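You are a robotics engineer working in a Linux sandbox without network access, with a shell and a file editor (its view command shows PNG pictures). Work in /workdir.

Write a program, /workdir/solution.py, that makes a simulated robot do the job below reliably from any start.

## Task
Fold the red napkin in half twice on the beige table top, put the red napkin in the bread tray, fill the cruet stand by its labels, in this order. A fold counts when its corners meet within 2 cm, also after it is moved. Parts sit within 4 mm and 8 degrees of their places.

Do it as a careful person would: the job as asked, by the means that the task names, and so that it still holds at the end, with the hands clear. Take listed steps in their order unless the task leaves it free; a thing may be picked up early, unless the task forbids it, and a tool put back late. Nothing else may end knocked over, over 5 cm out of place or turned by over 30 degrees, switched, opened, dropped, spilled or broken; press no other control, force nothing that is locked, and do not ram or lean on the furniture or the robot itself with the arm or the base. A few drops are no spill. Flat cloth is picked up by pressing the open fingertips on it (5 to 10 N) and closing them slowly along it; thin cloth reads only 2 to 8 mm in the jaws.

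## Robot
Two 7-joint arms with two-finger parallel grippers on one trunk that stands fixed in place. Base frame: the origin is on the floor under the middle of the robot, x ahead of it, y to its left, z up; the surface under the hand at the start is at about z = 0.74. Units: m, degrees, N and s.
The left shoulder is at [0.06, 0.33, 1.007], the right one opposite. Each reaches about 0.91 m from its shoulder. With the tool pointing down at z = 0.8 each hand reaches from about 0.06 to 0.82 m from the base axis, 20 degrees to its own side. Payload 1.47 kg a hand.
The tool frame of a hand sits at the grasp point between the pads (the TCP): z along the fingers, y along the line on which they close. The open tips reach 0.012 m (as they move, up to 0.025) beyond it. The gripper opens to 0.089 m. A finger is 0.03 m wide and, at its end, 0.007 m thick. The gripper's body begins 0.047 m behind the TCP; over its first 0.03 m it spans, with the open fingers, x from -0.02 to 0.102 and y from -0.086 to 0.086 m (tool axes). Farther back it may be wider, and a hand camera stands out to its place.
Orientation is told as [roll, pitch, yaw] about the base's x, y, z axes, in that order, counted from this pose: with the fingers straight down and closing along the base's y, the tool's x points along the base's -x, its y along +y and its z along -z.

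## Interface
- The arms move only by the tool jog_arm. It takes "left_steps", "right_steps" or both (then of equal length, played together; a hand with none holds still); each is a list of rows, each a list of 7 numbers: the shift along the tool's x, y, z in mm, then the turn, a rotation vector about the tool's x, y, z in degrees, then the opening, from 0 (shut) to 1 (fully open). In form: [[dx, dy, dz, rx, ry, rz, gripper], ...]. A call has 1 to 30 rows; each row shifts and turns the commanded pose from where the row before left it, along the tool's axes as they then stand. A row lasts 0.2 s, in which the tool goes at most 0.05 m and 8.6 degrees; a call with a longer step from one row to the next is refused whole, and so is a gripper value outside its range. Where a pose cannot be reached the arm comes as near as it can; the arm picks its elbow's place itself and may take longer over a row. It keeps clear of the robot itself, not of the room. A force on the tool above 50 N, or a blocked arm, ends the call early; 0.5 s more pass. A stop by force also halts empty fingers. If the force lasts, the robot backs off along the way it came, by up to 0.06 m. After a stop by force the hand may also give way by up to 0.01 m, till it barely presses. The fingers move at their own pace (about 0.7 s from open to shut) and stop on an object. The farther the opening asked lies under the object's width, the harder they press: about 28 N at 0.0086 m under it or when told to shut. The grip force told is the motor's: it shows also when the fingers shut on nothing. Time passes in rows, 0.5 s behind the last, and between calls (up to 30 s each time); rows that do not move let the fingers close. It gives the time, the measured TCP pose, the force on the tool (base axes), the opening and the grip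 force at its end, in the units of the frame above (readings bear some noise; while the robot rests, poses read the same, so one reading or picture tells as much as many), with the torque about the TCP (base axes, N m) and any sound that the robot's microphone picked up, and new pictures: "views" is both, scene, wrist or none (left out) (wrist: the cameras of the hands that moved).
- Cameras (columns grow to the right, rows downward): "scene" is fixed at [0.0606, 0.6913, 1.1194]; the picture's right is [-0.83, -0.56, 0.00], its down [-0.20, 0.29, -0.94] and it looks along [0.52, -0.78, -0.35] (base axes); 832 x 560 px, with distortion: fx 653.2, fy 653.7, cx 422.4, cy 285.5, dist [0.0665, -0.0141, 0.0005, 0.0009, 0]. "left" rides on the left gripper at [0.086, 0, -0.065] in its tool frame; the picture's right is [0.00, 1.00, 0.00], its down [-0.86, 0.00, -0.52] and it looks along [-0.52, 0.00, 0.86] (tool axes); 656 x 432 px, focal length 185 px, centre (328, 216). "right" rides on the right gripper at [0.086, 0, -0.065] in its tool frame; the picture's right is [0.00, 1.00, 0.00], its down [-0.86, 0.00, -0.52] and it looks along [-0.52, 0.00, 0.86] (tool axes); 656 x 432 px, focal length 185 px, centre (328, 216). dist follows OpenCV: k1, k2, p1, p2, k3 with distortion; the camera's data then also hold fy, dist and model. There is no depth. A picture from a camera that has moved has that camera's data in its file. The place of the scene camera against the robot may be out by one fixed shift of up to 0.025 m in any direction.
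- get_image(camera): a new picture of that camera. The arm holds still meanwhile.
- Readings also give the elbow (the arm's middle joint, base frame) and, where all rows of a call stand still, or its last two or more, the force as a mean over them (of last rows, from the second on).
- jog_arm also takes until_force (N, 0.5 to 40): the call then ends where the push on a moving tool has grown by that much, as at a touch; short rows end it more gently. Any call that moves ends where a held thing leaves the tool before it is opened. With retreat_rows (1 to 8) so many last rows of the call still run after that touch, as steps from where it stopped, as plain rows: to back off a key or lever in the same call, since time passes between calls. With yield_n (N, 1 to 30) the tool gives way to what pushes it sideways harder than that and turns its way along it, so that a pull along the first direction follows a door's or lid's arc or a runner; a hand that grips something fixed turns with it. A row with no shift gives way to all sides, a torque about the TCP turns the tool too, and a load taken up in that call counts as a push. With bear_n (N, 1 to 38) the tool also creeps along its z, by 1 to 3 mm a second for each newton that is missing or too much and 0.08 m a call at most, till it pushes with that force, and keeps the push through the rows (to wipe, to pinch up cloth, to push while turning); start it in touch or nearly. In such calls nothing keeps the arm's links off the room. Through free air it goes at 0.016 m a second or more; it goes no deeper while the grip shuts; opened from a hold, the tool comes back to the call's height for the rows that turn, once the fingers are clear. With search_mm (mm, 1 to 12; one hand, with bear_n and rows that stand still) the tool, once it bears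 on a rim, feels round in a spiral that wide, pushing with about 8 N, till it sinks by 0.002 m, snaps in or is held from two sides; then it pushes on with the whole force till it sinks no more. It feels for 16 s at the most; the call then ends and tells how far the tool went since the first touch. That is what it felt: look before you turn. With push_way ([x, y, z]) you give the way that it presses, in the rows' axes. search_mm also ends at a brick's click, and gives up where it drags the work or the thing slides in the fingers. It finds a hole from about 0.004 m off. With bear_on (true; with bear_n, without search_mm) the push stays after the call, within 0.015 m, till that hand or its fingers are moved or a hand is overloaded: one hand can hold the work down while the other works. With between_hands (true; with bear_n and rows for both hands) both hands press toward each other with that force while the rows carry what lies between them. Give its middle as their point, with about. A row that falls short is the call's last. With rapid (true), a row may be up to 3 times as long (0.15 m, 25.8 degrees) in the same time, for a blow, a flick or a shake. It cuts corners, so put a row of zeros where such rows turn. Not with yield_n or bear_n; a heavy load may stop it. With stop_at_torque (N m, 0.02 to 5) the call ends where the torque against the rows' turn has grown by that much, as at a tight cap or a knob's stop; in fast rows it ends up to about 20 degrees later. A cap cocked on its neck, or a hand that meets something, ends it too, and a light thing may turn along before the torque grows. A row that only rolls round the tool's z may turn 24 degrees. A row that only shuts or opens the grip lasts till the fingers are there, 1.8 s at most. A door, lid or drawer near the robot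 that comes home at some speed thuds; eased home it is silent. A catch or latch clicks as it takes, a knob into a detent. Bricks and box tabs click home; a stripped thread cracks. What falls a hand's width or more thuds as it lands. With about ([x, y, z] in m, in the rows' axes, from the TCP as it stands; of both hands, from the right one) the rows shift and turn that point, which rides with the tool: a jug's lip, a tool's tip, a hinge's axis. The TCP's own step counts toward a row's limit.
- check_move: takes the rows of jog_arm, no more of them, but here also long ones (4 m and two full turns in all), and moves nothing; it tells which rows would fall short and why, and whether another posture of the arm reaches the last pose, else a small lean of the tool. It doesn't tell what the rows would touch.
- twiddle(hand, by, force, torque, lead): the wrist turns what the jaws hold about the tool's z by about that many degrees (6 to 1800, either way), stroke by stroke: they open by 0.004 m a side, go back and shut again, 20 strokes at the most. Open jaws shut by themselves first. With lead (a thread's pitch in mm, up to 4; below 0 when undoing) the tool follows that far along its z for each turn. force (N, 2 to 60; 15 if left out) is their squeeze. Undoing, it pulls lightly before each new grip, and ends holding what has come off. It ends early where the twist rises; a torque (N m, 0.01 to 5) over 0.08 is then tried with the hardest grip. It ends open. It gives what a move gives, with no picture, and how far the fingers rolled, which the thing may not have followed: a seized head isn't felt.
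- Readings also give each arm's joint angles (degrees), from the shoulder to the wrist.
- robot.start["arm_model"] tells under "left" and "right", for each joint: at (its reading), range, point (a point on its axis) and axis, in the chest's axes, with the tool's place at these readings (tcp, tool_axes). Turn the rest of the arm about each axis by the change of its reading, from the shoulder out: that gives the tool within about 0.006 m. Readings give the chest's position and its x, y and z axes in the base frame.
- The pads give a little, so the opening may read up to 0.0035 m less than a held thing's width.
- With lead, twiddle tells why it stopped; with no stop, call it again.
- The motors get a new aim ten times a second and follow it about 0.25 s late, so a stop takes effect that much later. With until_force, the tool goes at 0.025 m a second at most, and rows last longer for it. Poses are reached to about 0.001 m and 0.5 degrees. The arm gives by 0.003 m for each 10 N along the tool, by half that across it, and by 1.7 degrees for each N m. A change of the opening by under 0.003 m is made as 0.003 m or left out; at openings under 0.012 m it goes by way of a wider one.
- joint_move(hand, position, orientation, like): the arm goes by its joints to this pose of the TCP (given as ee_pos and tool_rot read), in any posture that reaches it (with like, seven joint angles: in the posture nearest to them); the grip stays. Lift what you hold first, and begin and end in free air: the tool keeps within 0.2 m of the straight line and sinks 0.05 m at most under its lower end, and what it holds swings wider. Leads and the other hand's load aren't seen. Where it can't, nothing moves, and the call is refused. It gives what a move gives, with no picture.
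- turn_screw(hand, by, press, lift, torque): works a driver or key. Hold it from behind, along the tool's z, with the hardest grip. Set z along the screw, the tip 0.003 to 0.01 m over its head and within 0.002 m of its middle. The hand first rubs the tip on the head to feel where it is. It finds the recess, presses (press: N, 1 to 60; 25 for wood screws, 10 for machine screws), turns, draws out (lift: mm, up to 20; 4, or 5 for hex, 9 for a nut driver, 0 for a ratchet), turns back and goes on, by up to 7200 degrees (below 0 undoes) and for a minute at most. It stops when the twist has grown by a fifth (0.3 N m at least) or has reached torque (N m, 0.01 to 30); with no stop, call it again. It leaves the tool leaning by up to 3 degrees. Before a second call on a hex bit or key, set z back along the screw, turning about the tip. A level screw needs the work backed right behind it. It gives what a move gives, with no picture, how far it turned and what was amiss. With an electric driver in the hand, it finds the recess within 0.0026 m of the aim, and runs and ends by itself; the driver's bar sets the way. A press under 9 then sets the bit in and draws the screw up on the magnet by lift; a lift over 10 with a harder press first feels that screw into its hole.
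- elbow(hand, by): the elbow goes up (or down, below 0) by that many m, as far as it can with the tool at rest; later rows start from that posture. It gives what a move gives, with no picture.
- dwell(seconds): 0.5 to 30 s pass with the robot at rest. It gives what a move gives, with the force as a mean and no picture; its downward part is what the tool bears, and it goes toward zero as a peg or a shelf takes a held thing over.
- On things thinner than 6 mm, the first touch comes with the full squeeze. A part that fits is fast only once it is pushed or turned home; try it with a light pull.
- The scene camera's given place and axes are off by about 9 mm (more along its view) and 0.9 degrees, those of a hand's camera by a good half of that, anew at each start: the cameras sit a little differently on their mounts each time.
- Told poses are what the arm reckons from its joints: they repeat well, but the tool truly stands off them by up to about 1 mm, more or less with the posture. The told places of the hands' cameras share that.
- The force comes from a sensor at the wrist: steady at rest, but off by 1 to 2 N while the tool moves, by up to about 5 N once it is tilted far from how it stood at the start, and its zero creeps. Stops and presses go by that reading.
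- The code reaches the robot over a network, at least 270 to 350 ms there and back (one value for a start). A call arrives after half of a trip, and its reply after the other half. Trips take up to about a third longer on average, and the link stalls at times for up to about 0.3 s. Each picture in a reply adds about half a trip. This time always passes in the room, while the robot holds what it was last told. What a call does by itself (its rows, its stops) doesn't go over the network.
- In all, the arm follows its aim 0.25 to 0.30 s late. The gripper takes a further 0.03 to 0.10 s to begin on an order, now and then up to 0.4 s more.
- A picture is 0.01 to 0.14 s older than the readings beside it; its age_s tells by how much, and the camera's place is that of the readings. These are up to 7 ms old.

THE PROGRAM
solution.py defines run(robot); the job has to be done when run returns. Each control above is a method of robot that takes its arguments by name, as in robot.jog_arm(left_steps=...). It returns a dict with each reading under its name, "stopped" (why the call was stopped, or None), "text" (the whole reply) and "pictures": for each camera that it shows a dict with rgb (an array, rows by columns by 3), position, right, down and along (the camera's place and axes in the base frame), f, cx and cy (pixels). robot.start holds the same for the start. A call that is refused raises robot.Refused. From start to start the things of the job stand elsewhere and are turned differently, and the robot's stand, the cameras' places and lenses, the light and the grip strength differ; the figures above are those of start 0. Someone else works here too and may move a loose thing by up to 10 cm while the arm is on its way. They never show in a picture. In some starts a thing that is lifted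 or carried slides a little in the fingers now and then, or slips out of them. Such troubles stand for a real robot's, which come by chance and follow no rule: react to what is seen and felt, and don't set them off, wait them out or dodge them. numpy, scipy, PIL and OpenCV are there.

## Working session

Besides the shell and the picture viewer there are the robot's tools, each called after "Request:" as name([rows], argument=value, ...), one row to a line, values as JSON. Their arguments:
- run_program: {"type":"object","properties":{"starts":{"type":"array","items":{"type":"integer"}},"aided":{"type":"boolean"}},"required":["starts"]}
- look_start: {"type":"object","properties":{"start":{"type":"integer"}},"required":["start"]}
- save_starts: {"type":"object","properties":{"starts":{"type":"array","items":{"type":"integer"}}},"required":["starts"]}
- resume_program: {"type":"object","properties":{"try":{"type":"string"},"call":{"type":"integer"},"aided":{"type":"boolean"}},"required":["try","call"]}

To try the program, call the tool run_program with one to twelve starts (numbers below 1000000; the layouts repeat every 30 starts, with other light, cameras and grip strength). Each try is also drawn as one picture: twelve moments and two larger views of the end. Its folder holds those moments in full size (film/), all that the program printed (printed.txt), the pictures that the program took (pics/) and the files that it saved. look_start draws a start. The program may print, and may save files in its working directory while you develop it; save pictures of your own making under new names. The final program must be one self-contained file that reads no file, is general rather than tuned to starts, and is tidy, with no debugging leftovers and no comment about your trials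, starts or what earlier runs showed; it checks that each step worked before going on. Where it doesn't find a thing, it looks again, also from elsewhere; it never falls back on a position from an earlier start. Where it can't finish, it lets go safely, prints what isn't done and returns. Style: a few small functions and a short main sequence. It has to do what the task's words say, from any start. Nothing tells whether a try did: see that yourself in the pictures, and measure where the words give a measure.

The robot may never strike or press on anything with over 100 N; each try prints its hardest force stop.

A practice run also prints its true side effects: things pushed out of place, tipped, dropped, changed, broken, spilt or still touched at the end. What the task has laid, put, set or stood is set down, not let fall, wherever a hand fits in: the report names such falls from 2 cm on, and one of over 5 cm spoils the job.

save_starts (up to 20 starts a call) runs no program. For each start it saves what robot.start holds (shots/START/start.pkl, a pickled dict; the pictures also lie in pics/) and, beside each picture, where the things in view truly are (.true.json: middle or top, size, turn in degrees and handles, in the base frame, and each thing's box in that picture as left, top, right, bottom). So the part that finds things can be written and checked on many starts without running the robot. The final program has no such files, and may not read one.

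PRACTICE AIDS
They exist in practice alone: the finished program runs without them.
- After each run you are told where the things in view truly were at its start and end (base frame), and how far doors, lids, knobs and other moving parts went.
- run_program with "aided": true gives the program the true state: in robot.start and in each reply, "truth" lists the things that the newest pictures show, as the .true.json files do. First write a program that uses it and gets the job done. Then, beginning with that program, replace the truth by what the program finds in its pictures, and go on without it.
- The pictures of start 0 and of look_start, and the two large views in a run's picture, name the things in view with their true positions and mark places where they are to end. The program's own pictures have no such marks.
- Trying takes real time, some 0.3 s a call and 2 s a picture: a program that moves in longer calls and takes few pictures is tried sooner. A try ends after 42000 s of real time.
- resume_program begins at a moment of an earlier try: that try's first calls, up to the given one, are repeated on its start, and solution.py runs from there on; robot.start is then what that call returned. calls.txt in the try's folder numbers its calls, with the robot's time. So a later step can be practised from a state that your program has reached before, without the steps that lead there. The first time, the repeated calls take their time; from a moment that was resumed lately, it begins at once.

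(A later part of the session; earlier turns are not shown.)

```bash
cd /workdir; ls; wc -l src/*.py w/x9.py w/mid.py; cat src/f_cloth.py
```

```text
mk.sh
pics
runs
shots
solution.py
src
src_030
src_031
src_032
src_033
src_034
start0
w
  185 src/a_base.py
  212 src/b_rig.py
  174 src/c_find.py
  151 src/d_napkin.py
   78 src/dev.py
  276 src/e_cruets.py
  513 src/f_cloth.py
   73 src/g_main.py
   36 w/x9.py
   83 w/mid.py
 1781 total


# ---------------------------------------------------------------- handling cloth
# A hold is (offset, spin, lean): a hand's place, spin and lean along the line that the hands share.

PINCH_WIDTH, PINCH_Z = 0.04, 0.767
STILL, LEFT_SHOULDER, CHANCE = vec(0, 0), vec(0.06, 0.33), np.random.default_rng(0)


def hold_poses(rig, holds, place, z, line, roll=0):
    """The hands' poses for these holds; with roll, the fingers lean towards the right of the line."""
    along, across = heading(line), heading(line - 90)
    return {hand: rig.arms[hand].in_reach(vec(place + offset * along, z, line + spin, lean * along + roll * across))
            for hand, (offset, spin, lean) in holds.items()}


def widened(holds, by):
    return {hand: (offset + by / 2 * np.sign(offset), spin, lean) for hand, (offset, spin, lean) in holds.items()}


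def hand_spin(arm, at, axis, turn, goal):
    """A spin along this axis that leaves the wrist room to turn on by turn on its way to goal."""
    outward = bearing(np.array([at, goal]) - arm.shoulder[:2])
    spins = wrap(axis + vec(0, 180), outward[0])
    strain = np.maximum(np.abs(spins - outward[0]), np.abs(spins + turn - outward[1]))
    return spins[(np.maximum(strain, 160) - arm.sign * np.sin(np.radians(spins + turn))).argmin()]


def room_to_pinch(scene, pose, stroke=STILL):
    """Whether both fingertips would rest on the table there, not too near the robot and clear of all else."""
    on_table = abs(tool_axes(pose)[2, 1]) < 0.08 and pose[0] > scene.table[0] - 0.36 and pose[1] < scene.table[1] + 0.345
    if not on_table or pose[0] < 0.24 or norm(pose[:2] - LEFT_SHOULDER) < 0.243:
        return False
    places = pose[:3] + np.array([vec(STILL, -0.005), vec(stroke, -0.005)])
    return room_for(*hand_balls(places, tool_axes(pose), PINCH_WIDTH), scene.obstacles()).min() > 0.003


def hands_apart(poses):
    (left, radii), (right, _) = (hand_balls(pose[:3], tool_axes(pose), PINCH_WIDTH) for pose in poses.values())
    return (norm(left[:, None] - right) - radii[:, None] - radii).min() > 0.02


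def touch_down(rig, poses, opening):
    """Bring the fingertips from above to just over the table; rises again if something is in the way."""
    stopped = rig.move({hand: [dict(to=pose + (0, 0, 0.08, 0, 0, 0), opening=opening), dict(to=pose, rows=3)]
                        for hand, pose in poses.items()}, step=0.048)
    if stopped:
        rig.move({hand: dict(by=(0, 0, 0.06)) for hand in poses})
    return not stopped


def pinch(rig, poses, outward=STILL, force=7, layers=None):
    """Pinch up the cloth at each hand's pose and lift it a little; lets go again unless all hands hold some.

    At an edge that faces outward the inner finger stands still, so that the rest of the cloth stays put.
    Where several layers have to be caught, layers gives the hand and the least and most that its jaws then read.
    """
    if not touch_down(rig, poses, PINCH_WIDTH):
        return False
    for _ in range(3):
        if (gap := max(map(rig.width, poses))) > 0.015:
            rig.opening.update(dict.fromkeys(poses, gap))
            shut = dict(opening=0, by=vec(outward * (0.003 - gap / 2), 0), rows=gap / (0.004 if outward.any() else 0.007))
            rig.move({hand: [dict(rows=5), shut] for hand in poses}, bear_n=force)
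    rig.move({hand: dict(by=(0, 0, 0.02)) for hand in poses})
    peek(rig, 'pinched', *(layers[:1] if layers else []))
    if holds_cloth(rig, poses) and (layers is None or layers[1] < rig.width(layers[0]) < layers[2]):
        return True
    rig.move({hand: dict(z=pose[2] + 0.004) for hand, pose in poses.items()})
    let_go(rig, poses, outward, PINCH_WIDTH + 0.005)
    return False


def holds_cloth(rig, hands):
    return all(0.0006 < rig.width(hand) < 0.02 for hand in hands)


def let_go(rig, hands, way=None, opening=PINCH_WIDTH):
    """Open the fingers and rise. Given a way, one finger holds the cloth down and the other strokes it flat that way."""
    if way is None:
        rig.move({hand: dict(opening=opening, rows=3) for hand in hands})
    else:
        stroke = dict(opening=opening, by=vec(way * (opening / 2 - 0.002), -1.3 * opening ** 2), rows=opening / 0.006)
        rig.move({hand: [dict(rows=5), stroke] for hand in hands}, bear_n=7)
    rig.move({hand: dict(by=(0, 0, 0.07), rows=3) for hand in hands})


def close_astride(rig, poses, way, gaps, rise, still, force):
    """Bear down and close the fingers through these gaps, with the outer one, towards way, lower by rise.

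    The outer finger (still = 1) or the inner one (-1) stays at the place of its hand's pose.
    """
    slopes = np.minimum(rise / (gaps + 0.007), 0.2)
    shifts = np.c_[np.outer(FINGERTIP * slopes - still * gaps / 2, way), (gaps / 2 + 0.007) * slopes - 1.3 * gaps ** 2,
                   0 * gaps, -np.outer(np.degrees(slopes), way)]
    if touch_down(rig, {hand: pose + shifts[0] + (0, 0, 0.004, 0, 0, 0) for hand, pose in poses.items()}, gaps[0]):
        rig.move({hand: [dict(rows=6), *(dict(by=step[:3], lean=pose[4:] + shift[4:], opening=gap) for step, shift, gap
                                         in zip(np.diff(shifts, axis=0), shifts[1:], gaps[1:])), dict(rows=2)]
                  for hand, pose in poses.items()}, bear_n=force)
    log('  ASTRIDE', *[(h, round(1000 * (rig.pose(h)[2] - p[2] - shifts[-1, 2]), 1), rig.reading[h + '_wrist_force'], rig.width(h)) for h, p in poses.items()])


def sweep_up(rig, poses, outward, depth, rise, least):
    """Grip all layers at an edge: the inner finger stands this deep inside it and the outer one sweeps in over the table.

    Lets go again unless the jaws of all hands then read at least least.
    """
    close_astride(rig, poses, outward, np.linspace(depth + 0.005, 0, 14), rise, -1, 10)
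    rig.move({hand: dict(opening=0) for hand in poses})
    peek(rig, 'swept', *poses)
    if all(least < rig.width(hand) < 0.02 for hand in poses):
        return True
    let_go(rig, poses, outward, depth)
    return False


def draw_taut(rig, holds, line, longest):
    """Part the hands until the hanging cloth is taut between them; returns the holds for that width."""
    def span():
        return norm(rig.pose("left")[:2] - rig.pose("right")[:2])

    rig.move({"right": dict(by=vec((span() - longest) * heading(line), 0))}, until_force=2.5, step=0.002)
    log('  taut', round(2 * holds["left"][0], 4), round(span(), 4), round(longest, 4))
    return widened(holds, span() - 0.003 - 2 * holds["left"][0])


def carry(rig, holds, stops, roll=0):
    """Take the held cloth through (place, height, line, rows) stops."""
    poses = [(hold_poses(rig, holds, place, z, line, roll), rows) for place, z, line, rows in stops]
    return rig.move({hand: [dict(to=pose[hand], rows=rows) for pose, rows in poses] for hand in holds}, step=0.048)


def hoist(rig, holds, lines, place, z):
    """Lift the held cloth clear and bring it to hang over a place, turning it from one line to the other."""
    here = np.mean([rig.pose(hand)[:2] for hand in holds], 0)
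    carry(rig, holds, [(here + share * (place - here), z - 0.1 * (1 - share) * (z > 1), np.interp(share, (0, 1), lines), 3)
                       for share in (0.1, 0.6, 1, 1)])
    peek(rig, 'hang', 'scene')


def lay(rig, holds, lines, end, side, length):
    """Lift cloth that will hang by this length and lay it down as far as end.

    The hands move to the right of their line, or with side -1 to its left.
    """
    way, touch, line = side * heading(lines[1] - 90), TABLE_Z + 0.002 + length, lines[1]
    start, low = end - (length - 0.01) * way, PINCH_Z + 0.002
    hoist(rig, holds, lines, start - 0.03 * way, touch + 0.03)
    carry(rig, holds, [(start + 0.02 * way, touch - 0.012, line, 3), (end - 0.015 * way, low + 0.016, line, length / 0.026),
                       (end, low, line, 2)])
    peek(rig, 'laid')


# ---------------------------------------------------------------- spreading the napkin

def hem_spots(napkin, first, last, way, depth=0.021):
    """Choices of (place, outward) for pinching near both ends of a straight stretch of outline, and the way inward."""
    along = unit(napkin.at(last) - napkin.at(first))
    inward = depth * way * left_of(along)
    return [[(napkin.at(end + side * way * slide) + inward, -side * along) for slide in (7, 14, 21, 28)]
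            for end, side in ((first, 1), (last, -1))], inward


def lifting_pairs(napkin, free_side, turn):
    """Pairs of places that may be neighbouring corners, as (merit, choices, inward or None).

    What hung lowest, towards free_side, is the surest; with turn, the right edge comes first.
    """
    angles, free = napkin.angles(12), free_side * (napkin.outline - napkin.outline.mean(0))[:, 0]
    for pair in map(list, itertools.combinations(napkin.tips(), 2)):
        tips = napkin.outline[pair]
        outward = [unit(napkin.at(tip) - (napkin.at(tip - 12) + napkin.at(tip + 12)) / 2) for tip in pair]
        merit = (np.interp(norm(tips[0] - tips[1]), (0, SIDE, 0.34, 0.5), (0, 0.48, 0.48, 0)) + 2 * free[pair].max()
                 - 0.0015 * np.maximum(angles[pair] - 90, 0).sum())
        yield (merit - (napkin.area > 0.7),
               [[(tip - depth * out, out) for depth in (0.019, 0.03, 0.045)] for tip, out in zip(tips, outward)], None)
    for tip, way in itertools.product(napkin.tips(), (-1, 1) if free_side else ()):
        count = napkin.straight_run(tip, way)
        pair = [tip, min((tip + way * np.arange(max(count - 20, 0), count + 1)) % len(angles), key=lambda i: angles[i])]
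        length, blunt = norm(napkin.at(pair[0]) - napkin.at(pair[1])), np.minimum(np.abs(angles[pair] - 90), 60)
        if length > 0.17:
            yield (0.3 + 1.5 * length + np.sort(free[pair]) @ (0.3, 2) - blunt @ (0.002, 0.001), *hem_spots(napkin, *pair, way))
    if napkin.area > 0.85:
        ends, flaws = norm(napkin.corners()[:, None] - napkin.outline).argmin(1), napkin.flaws()
        for side, liking in enumerate((0.03 if turn else -0.007, 0.008 * free_side, -0.1, -0.008 * free_side)):
            yield 2 + liking - flaws[side], *hem_spots(napkin, *ends[[side, side - 3]], 1)


def plan_pinches(rig, scene, choices):
    """Poses for both hands at the first free choices, the line between them, and the holds along it."""
    spots = [next(((at, out) for at, out in end if room_to_pinch(scene, vec(at, PINCH_Z, bearing(out), 0, 0))), None)
             for end in choices]
    if None in spots:
        return None
    spots.sort(key=lambda spot: -spot[0] @ (0.2, 1))
    across = spots[0][0] - spots[1][0]
    line, poses, holds = wrap(bearing(across), 90), {}, {}
    for (hand, arm), (at, out) in zip(rig.arms.items(), spots):
        turn, offset = wrap(90 * arm.sign - bearing(out), 90 - line), arm.sign * (norm(across) / 2 + 0.003)
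        spin = hand_spin(arm, at, bearing(out), turn, scene.spread + (-0.15, offset))
        poses[hand], holds[hand] = arm.in_reach(vec(at, PINCH_Z, spin, 0, 0)), (offset, spin + turn - 90, 0)
    if all(room_to_pinch(scene, pose) for pose in poses.values()) and hands_apart(poses):
        if hands_apart(hold_poses(rig, holds, scene.spread, 1, 90)):
            return poses, line, holds
    return None


def lay_out(rig, scene, holds, line, free_side):
    """Lay the napkin, held by a hem, flat with its free edge far from the robot (1) or near it (-1)."""
    lay(rig, holds, (line, 90), scene.spread - (0.124 * free_side, 0), -free_side, SIDE - 0.02)
    let_go(rig, holds, vec(-free_side, 0))
    return free_side


def shake_out(rig, scene, poses, line, holds, inward, face):
    """Lift the napkin by two places and lay it out, with face -1 the other side up; returns the side of its free edge."""
    log('pair', inward is not None, False, poses['left'].round(2), poses['right'].round(2))
    if not pinch(rig, poses, STILL if inward is None else -unit(inward)):
        return None
    if inward is not None:
        return lay_out(rig, scene, holds, line, face * np.sign(heading(line - 90) @ inward))
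    middle = scene.spread
    carry(rig, widened(holds, 0.04), [(middle + (0, 0.04), 1.0, 90, 1)])
    rig.move({"right": dict(to=vec(middle[0], rig.pose("left")[1] - 0.37))}, until_force=2.5)
    span = min(rig.pose("left")[1] - rig.pose("right")[1] - 0.01, 0.3)
    lay(rig, widened(holds, span - 2 * holds["left"][0]), (90, 90), middle - (0.11, 0), -1, 0.25)
    let_go(rig, holds)
    return 1


def draw_out(rig, scene, pose, length=0.24):
    """Lift the napkin with the left hand alone, to hang by about this length, and lay it in the open."""
    rig.rest("right")
    if pinch(rig, {"left": pose}):
        lay(rig, {"left": (0, pose[3] - 90, 0)}, (90, 90), scene.spread + (-0.07, 0.03), -1, length)
        let_go(rig, ["left"])
    gather(rig, scene.spread)
    return 1


def fetch(rig, scene, napkin):
    """Draw out a napkin that two hands cannot get at."""
    log('pair F F')
    spots = napkin.outline[::5] + 0.025 * left_of(unit(np.roll(napkin.outline, -3, 0) - np.roll(napkin.outline, 3, 0)))[::5]
    for spot, spin in itertools.product(sorted(spots, key=lambda spot: norm(spot - scene.spread + (0.1, -0.1))), (0, 45, -45, 90)):
        if room_to_pinch(scene, vec(spot, PINCH_Z, spin, 0, 0)):
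            if room_to_pinch(scene, pose := rig.arms["left"].in_reach(vec(spot, PINCH_Z, spin, 0, 0))):
                return draw_out(rig, scene, pose)
    raise Failed("the napkin cannot be reached")


def smooth(rig, scene, napkin):
    """Stroke crumpled corners flat, outwards; tells whether there were any."""
    square, stroked = napkin.square(), False
    for corner, missing in zip(square, napkin.missing()):
        out = unit(corner - square.mean(0))
        hand, start = HANDS[int(out[1] < 0)], corner - max(0.06, 2 * missing + 0.02) * out
        arm = rig.arms[hand]
        pose = arm.in_reach(vec(start, PINCH_Z, wrap(bearing(out) + 90, bearing(start - arm.shoulder[:2]), 180), 0, 0))
        if 0.008 < missing < 0.04 and room_to_pinch(scene, pose, 0.055 * out):
            log('SMOOTH', hand, round(missing, 3), pose.round(2))
            if touch_down(rig, {hand: pose}, 0.004):
                let_go(rig, [hand], out, 0.075)
            rig.move({hand: dict(to=lookouts(rig, scene.spread)[hand], opening=OPEN)})
            stroked = True
    return stroked


def spread(rig, scene, facing):
    """Work the napkin open until it lies flat. If it is folded, facing is the way that its top layer's free edge faces."""
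    free_side, best, flawed, misses = 0, 0, 0, 0
    for _ in range(20):
        released = np.array([rig.pose(hand)[:2] for hand in HANDS])
        napkin = look_at_napkin(rig, scene.spread)
        if napkin.area > 0.85 and not napkin.is_flat() and smooth(rig, scene, napkin):
            napkin = look_at_napkin(rig, scene.spread)
        if napkin.is_flat():
            return napkin
        stuck, best = napkin.area < min(best + 0.03, 0.8), max(best, napkin.area)
        flawed += napkin.area > 0.85

        def liking(pair):
            again = all(norm(released - choices[0][0]).min() < 0.045 for choices in pair[1])
            return pair[0] + 0.08 * stuck * CHANCE.normal() - 0.3 * (again and napkin.area < 0.8)

        pairs = sorted(lifting_pairs(napkin, free_side, flawed % 3 == 0), key=liking, reverse=True)
        if facing is not None:
            ends = [(napkin.outline @ (facing + side * left_of(facing))).argmax() for side in (-1, 1)]
            pairs, facing = [(0, *hem_spots(napkin, *ends, 1, 0.04))] + pairs, None
        plan = next(((*plan, inward) for _, choices, inward in pairs if (plan := plan_pinches(rig, scene, choices))), None)
        face = -1 if napkin.area > 0.9 and flawed % 4 == 3 else 1
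        side = shake_out(rig, scene, *plan, face) if plan and misses < 2 else fetch(rig, scene, napkin)
        free_side, misses = (side, 0) if side else (free_side, misses + 1)
    raise Failed("the napkin does not lie flat")


# ---------------------------------------------------------------- folding the napkin

FOLD_LINE, HEM_MARGINS = 25, {"left": 0, "right": 0}
FLAP, END_DEPTH, QUARTER_AT = 0.036, 0.047, (-0.185, 0.18)


def hem_place(table, way):
    """Where the middle of the hems is to lie, facing this way, for the doubled napkin to be on the table and in reach."""
    return table + ((-0.194, min(0.27, 0.343 - table[1])) if way[1] > 0 else (-0.139, min(0.12, 0.145 - table[1])))


def edge_holds(rig, ends, depth, goal_line, inset=0.014, leans=(0, 0), z=PINCH_Z):
    """Poses, line and holds for the hands near both ends of an edge (given anticlockwise), this deep inside it."""
    left, right = sorted(ends, key=lambda end: -end @ (0.2, 1))
    line, holds = wrap(bearing(left - right), 90), {}
    for (hand, arm), end, lean in zip(rig.arms.items(), (left, right), leans):
        spin = hand_spin(arm, end, line, goal_line - line, end)
        holds[hand] = (arm.sign * (norm(left - right) / 2 - inset), spin - line, lean)
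    place = ends.mean(0) + depth * left_of(unit(ends[1] - ends[0]))
    return hold_poses(rig, holds, place, z, line), line, holds


def free_corners(rig, place, way):
    """The two corners that lie ahead of the hands, each as its own hand sees it."""
    found = []
    for hand in HANDS:
        napkin = Napkin([rig.look(hand)], place)
        sideways = unit(rig.pose(hand)[:2] - place)
        found.append(napkin.corner(way + sideways, (napkin.outline - place) @ way > 0.045))
    return np.array(found)


def line_up(rig, holds, place, line, side, flap):
    """Lower the held edge by steps, following the edge under it as that shifts; returns the place and line it ends at.

    The fingers lean outward on the way down, so that the flap beyond them is not tucked under.
    """
    for height in (0.02, 0.01):
        carry(rig, holds, [(place, PINCH_Z + height, line, 5)], 18 * side)
        way, rig.robot.tag = side * heading(line - 90), f'laid{height}'
        left, right = (overhang(rig.look(hand), place + (offset - 0.015 * np.sign(offset)) * heading(line)
                                + (flap + HEM_MARGINS[hand]) * way, way) for hand, (offset, _, _) in holds.items())
        log('  overhang', round(left, 4), round(right, 4), place, round(line, 2)); nap('lineup')
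        place, line = place + (left + right) / 2 * way, line - side * np.degrees((left - right) / (2 * holds["left"][0] + 0.03))
    carry(rig, holds, [(place, PINCH_Z + 0.004, line, 3)])
    return place, line


def fold_over(rig, scene, holds, line, way, edge, width, flap):
    """Lift cloth that is held by an edge, lay its lower half down, and set the held corners on the free ones.

    The edge is to end at this place and face this way; flap is how far it reaches beyond the fingers.
    Returns the way that it faces in the end, or None if the lower half would not lie straight.
    """
    goal, longest = wrap(bearing(way) + 90, 90, 180), 2.06 * holds["left"][0] + 0.006
    side = np.sign(heading(goal - 90) @ way)
    for _ in range(2):
        hoist(rig, holds, (line, goal), edge + 0.025 * way, PINCH_Z + SIDE)
        holds, line = draw_taut(rig, holds, goal, longest), goal
        carry(rig, holds, [(edge - back * way, PINCH_Z + height, line, rows) for back, height, rows in
                           ((-0.01, 0.289, 2), (0.06, 0.267, 3), (0.2, 0.141, 7), (0.195, 0.108, 2), (0.14, 0.085, 4))])
        rig.robot.tag = 'half'
        targets = free_corners(rig, edge - 0.14 * way, way)
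        log('targets', targets.round(3).tolist(), 'span', round(norm(targets[0] - targets[1]), 3), (targets - edge) @ way); nap('half')
        if holds_cloth(rig, holds) and -0.012 < norm(targets[0] - targets[1]) - width < 0.02 and np.ptp(targets @ way) < 0.025:
            break
    else:
        lay_out(rig, scene, holds, line, -side)
        return None
    line = wrap(bearing(targets[0] - targets[1]), goal)
    place = targets.mean(0) - VAR.get('shift', 0) * heading(line) - (flap + 0.005) * side * heading(line - 90)
    place, line = line_up(rig, holds, place, line, side, flap)
    peek(rig, 'laid', *holds)
    way = side * heading(line - 90)
    let_go(rig, holds, way)
    peek(rig, 'unironed', 'left')
    if touch_down(rig, hold_poses(rig, widened(holds, -0.022 * width / SIDE), place - 0.004 * way, PINCH_Z + 0.002, line), 0.004):
        let_go(rig, holds, way, 0.052)
    return way


def first_fold(rig, scene, napkin):
    """Fold the flat napkin in half by a hem; returns the way that the hems then face, or None."""
    for ends in napkin.corners()[[[3, 0], [1, 2], [0, 1]]]:
        poses, line, holds = edge_holds(rig, ends, 0.024, FOLD_LINE)
        if all(room_to_pinch(scene, pose) for pose in poses.values()):
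            break
    outward = -left_of(unit(ends[1] - ends[0]))
    log('pair', True, False, poses['left'].round(2), poses['right'].round(2))
    if not pinch(rig, poses, outward):
        return None
    way = np.sign(heading(line - 90) @ outward) * heading(FOLD_LINE - 90)
    return fold_over(rig, scene, holds, line, way, hem_place(scene.table, way), SIDE, FLAP)


def hem_gap(rig, hem_way):
    """How far apart the corners lie after the first fold, at the worse end; each hand looks at the end below it."""
    rig.move({hand: dict(by=vec(0.03 * hem_way, 0), opening=0.004) for hand in HANDS})
    middle, gaps = (rig.pose("left") + rig.pose("right"))[:2] / 2, []
    for hand in HANDS:
        rig.robot.tag = 'hems'
        view, ways = rig.look(hand), np.array([unit(rig.pose(hand)[:2] - middle), hem_way])
        corners = open_corner(view, Napkin([view], middle), ways, TABLE_Z + 0.002)
        gaps.append(norm(corners[:, None] - corners).max())
        log('HEMGAP', hand, round(1000 * gaps[-1]), ((corners - corners[-1]) @ ways.T * 1000).round().tolist()); state('hem', ways)
    return max(gaps)


def second_fold(rig, scene):
    """Fold the doubled napkin in half by both layers of one end; returns the way that the ends then face, or None."""
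    for rise in (0.001, 0.002, 0):
        napkin = look_at_napkin(rig, scene.spread)
        for ends in napkin.corners()[[[3, 0], [1, 2]]]:
            outward = -left_of(unit(ends[1] - ends[0]))
            poses, line, holds = edge_holds(rig, ends, END_DEPTH, FOLD_LINE + 90, 0.017, (-4, 4), TABLE_Z + FINGERTIP)
            if all(room_to_pinch(scene, pose, 0.035 * outward) for pose in poses.values()):
                break
        if 0.43 < napkin.area < 0.58 and sweep_up(rig, poses, outward, END_DEPTH, VAR.get('rise', rise), 0.0022):
            way = np.sign(outward[0]) * heading(FOLD_LINE)
            return fold_over(rig, scene, holds, line, way, scene.table + QUARTER_AT + SIDE / 4 * way, SIDE / 2 - 0.008, END_DEPTH - 0.006)
    return None


def inspect(rig, scene, middle, ways, floor):
    """Look closely with the left hand at the folded napkin; returns it and the corners that show at its open corner."""
    place = middle + (0.015, 0.1) @ ways
    for height in (0.82, 0.85, 0.89):
        pose = rig.arms["left"].in_reach(vec(place, height, wrap(bearing(ways[0]), bearing(place - LEFT_SHOULDER)), 0, 0))
        if room_for(*hand_balls(pose[:3], tool_axes(pose), OPEN), scene.obstacles()) > 0.008:
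            break
    rig.move({"left": [dict(to=pose, z=max(height, 0.86), opening=OPEN), dict(to=pose)]})
    rig.robot.tag = 'inspect'
    view = rig.look("left")
    napkin = Napkin([view], middle, floor + 0.003)
    return napkin, open_corner(view, napkin, ways, floor + 0.003)


def astride(rig, place, way, floor):
    """The left hand's pose with its shut fingertips on the floor at this place, to open along this way."""
    spin = wrap(bearing(way) + 90, bearing(place - LEFT_SHOULDER) + 45, 180)
    return rig.arms["left"].in_reach(vec(place, floor + FINGERTIP, spin, 0, 0))


def draw_top_out(rig, scene, corners, ways, floor, rise):
    """Pin the lower layers with one finger and draw the top one out to them with the other; tells whether there was room."""
    short = (corners @ ways.T).max(0) - ways @ corners[-1]
    way, other, short = ways[short.argmax()], ways[1 - short.argmax()], short.max()
    if not 0.013 < short < 0.05:
        return False
    pin = corners[-1] + (short - 0.007) * way - 0.02 * other
    pose = astride(rig, pin, way, floor)
    if room_for(*hand_balls(pose[:3], tool_axes(pose), 0.02), scene.obstacles("tray")) < 0.004:
        return False
    if floor > TABLE_Z and np.abs(ways @ (pin - scene.tray[:2])).max() > 0.087:
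        return False
    close_astride(rig, {"left": pose}, way, np.linspace(short + 0.005, 0.014, int(short / 0.0045)), rise, 1, 4)
    rig.move({"left": dict(by=(0, 0, 0.045), rows=2)})
    return True


def even_out(rig, scene, middle, ways, floor, limit):
    """Bring the folded napkin's corners together as far as may be; returns the napkin and how far apart they lie."""
    for rise in (0.004, 0.0025, 0.004, 0.0055, None):
        napkin, corners = inspect(rig, scene, middle, ways, floor)
        gap = norm(corners[:, None] - corners).max() if 0.2 < napkin.area < 0.34 else SIDE
        log('GAP', round(1000 * gap), ((corners - corners[-1]) @ ways.T * 1000).round().tolist(), round(napkin.area, 3), rise); state('seen', ways)
        if not (rise and limit < gap < 0.06 and draw_top_out(rig, scene, corners, ways, floor, rise)):
            break
    rig.move({"left": dict(z=0.9)})
    return napkin, gap


# ---------------------------------------------------------------- putting the napkin in the tray

FOLD_DEPTH, ALONE = 0.052, {"left": (0, 0, 0)}


def slide(rig, start, end, turn):
    """Press on the napkin's middle, and slide and turn it on the table."""
    arm = rig.arms["left"]
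    spin = bearing(start - arm.shoulder[:2]) + 45 - turn / 2
    if touch_down(rig, {"left": arm.in_reach(vec(start, PINCH_Z - 0.002, spin, 0, 0))}, 0.08):
        rig.move({"left": [dict(rows=5), dict(by=vec(end - start, 0), spin=spin + turn)]}, step=0.015, bear_n=6)
        rig.move({"left": dict(by=(0, 0, 0.07), rows=3)})


def grip_fold(rig, scene, way, rise, least):
    """Find the tray and the napkin before it anew, and grip all layers at the second fold; tells whether that worked."""
    rig.move({"left": dict(to=vec(scene.tray[:2] - 0.2 * way, 0.98, 0, 0, 0), opening=OPEN)})
    rig.robot.tag = 'slid'
    views = [rig.look("left")]
    napkin = Napkin(views, scene.tray[:2] - 0.25 * way)
    tray, fit = find_tray(views, scene.tray, (0.02, 0.02, 9))
    log('tray', scene.tray, tray, fit, 'RISE', rise); state('slid')
    if fit > 0.4:
        scene.tray = tray
    ends = np.array([napkin.corner(way + side * left_of(way)) for side in (-1, 1)])
    outward = -left_of(unit(ends[1] - ends[0]))
    pose = astride(rig, napkin.crossings(ends.mean(0), outward)[1] - FOLD_DEPTH * outward, outward, TABLE_Z)
    return sweep_up(rig, {"left": pose}, outward, FOLD_DEPTH, rise, least)


def put_in_tray(rig, scene, napkin, open_way):
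    """Draw the folded napkin by its second fold over the tray's rim; tells whether it could be gripped."""
    way, corners = heading(scene.tray[2] - 90), napkin.corners()
    facing = max(left_of(unit(corners - np.roll(corners, -1, 0))), key=lambda out: -out @ open_way)
    slide(rig, corners.mean(0), scene.tray[:2] - 0.25 * way, wrap(bearing(way) - bearing(facing)))
    if not any(grip_fold(rig, scene, way, *grip) for grip in ((0.003, 0.004), (0.0015, 0.004), (0.0015, 0.0006))):
        return False
    middle, line, high = scene.tray[:2], scene.tray[2], PINCH_Z + 0.08
    carry(rig, ALONE, [(middle - 0.15 * way, high, line, 6), (middle - 0.07 * way, high, line, 6)])
    peek(rig, 'over', 'scene'); state('over')
    carry(rig, ALONE, [(middle, PINCH_Z + 0.04, line, 6), (middle + 0.04 * way, PINCH_Z + 0.02, line, 4),
                       (middle + 0.04 * way, PINCH_Z + 0.01, line, 2)])
    peek(rig, 'laid', 'left'); state('laid')
    let_go(rig, ALONE, way)
    return True
```

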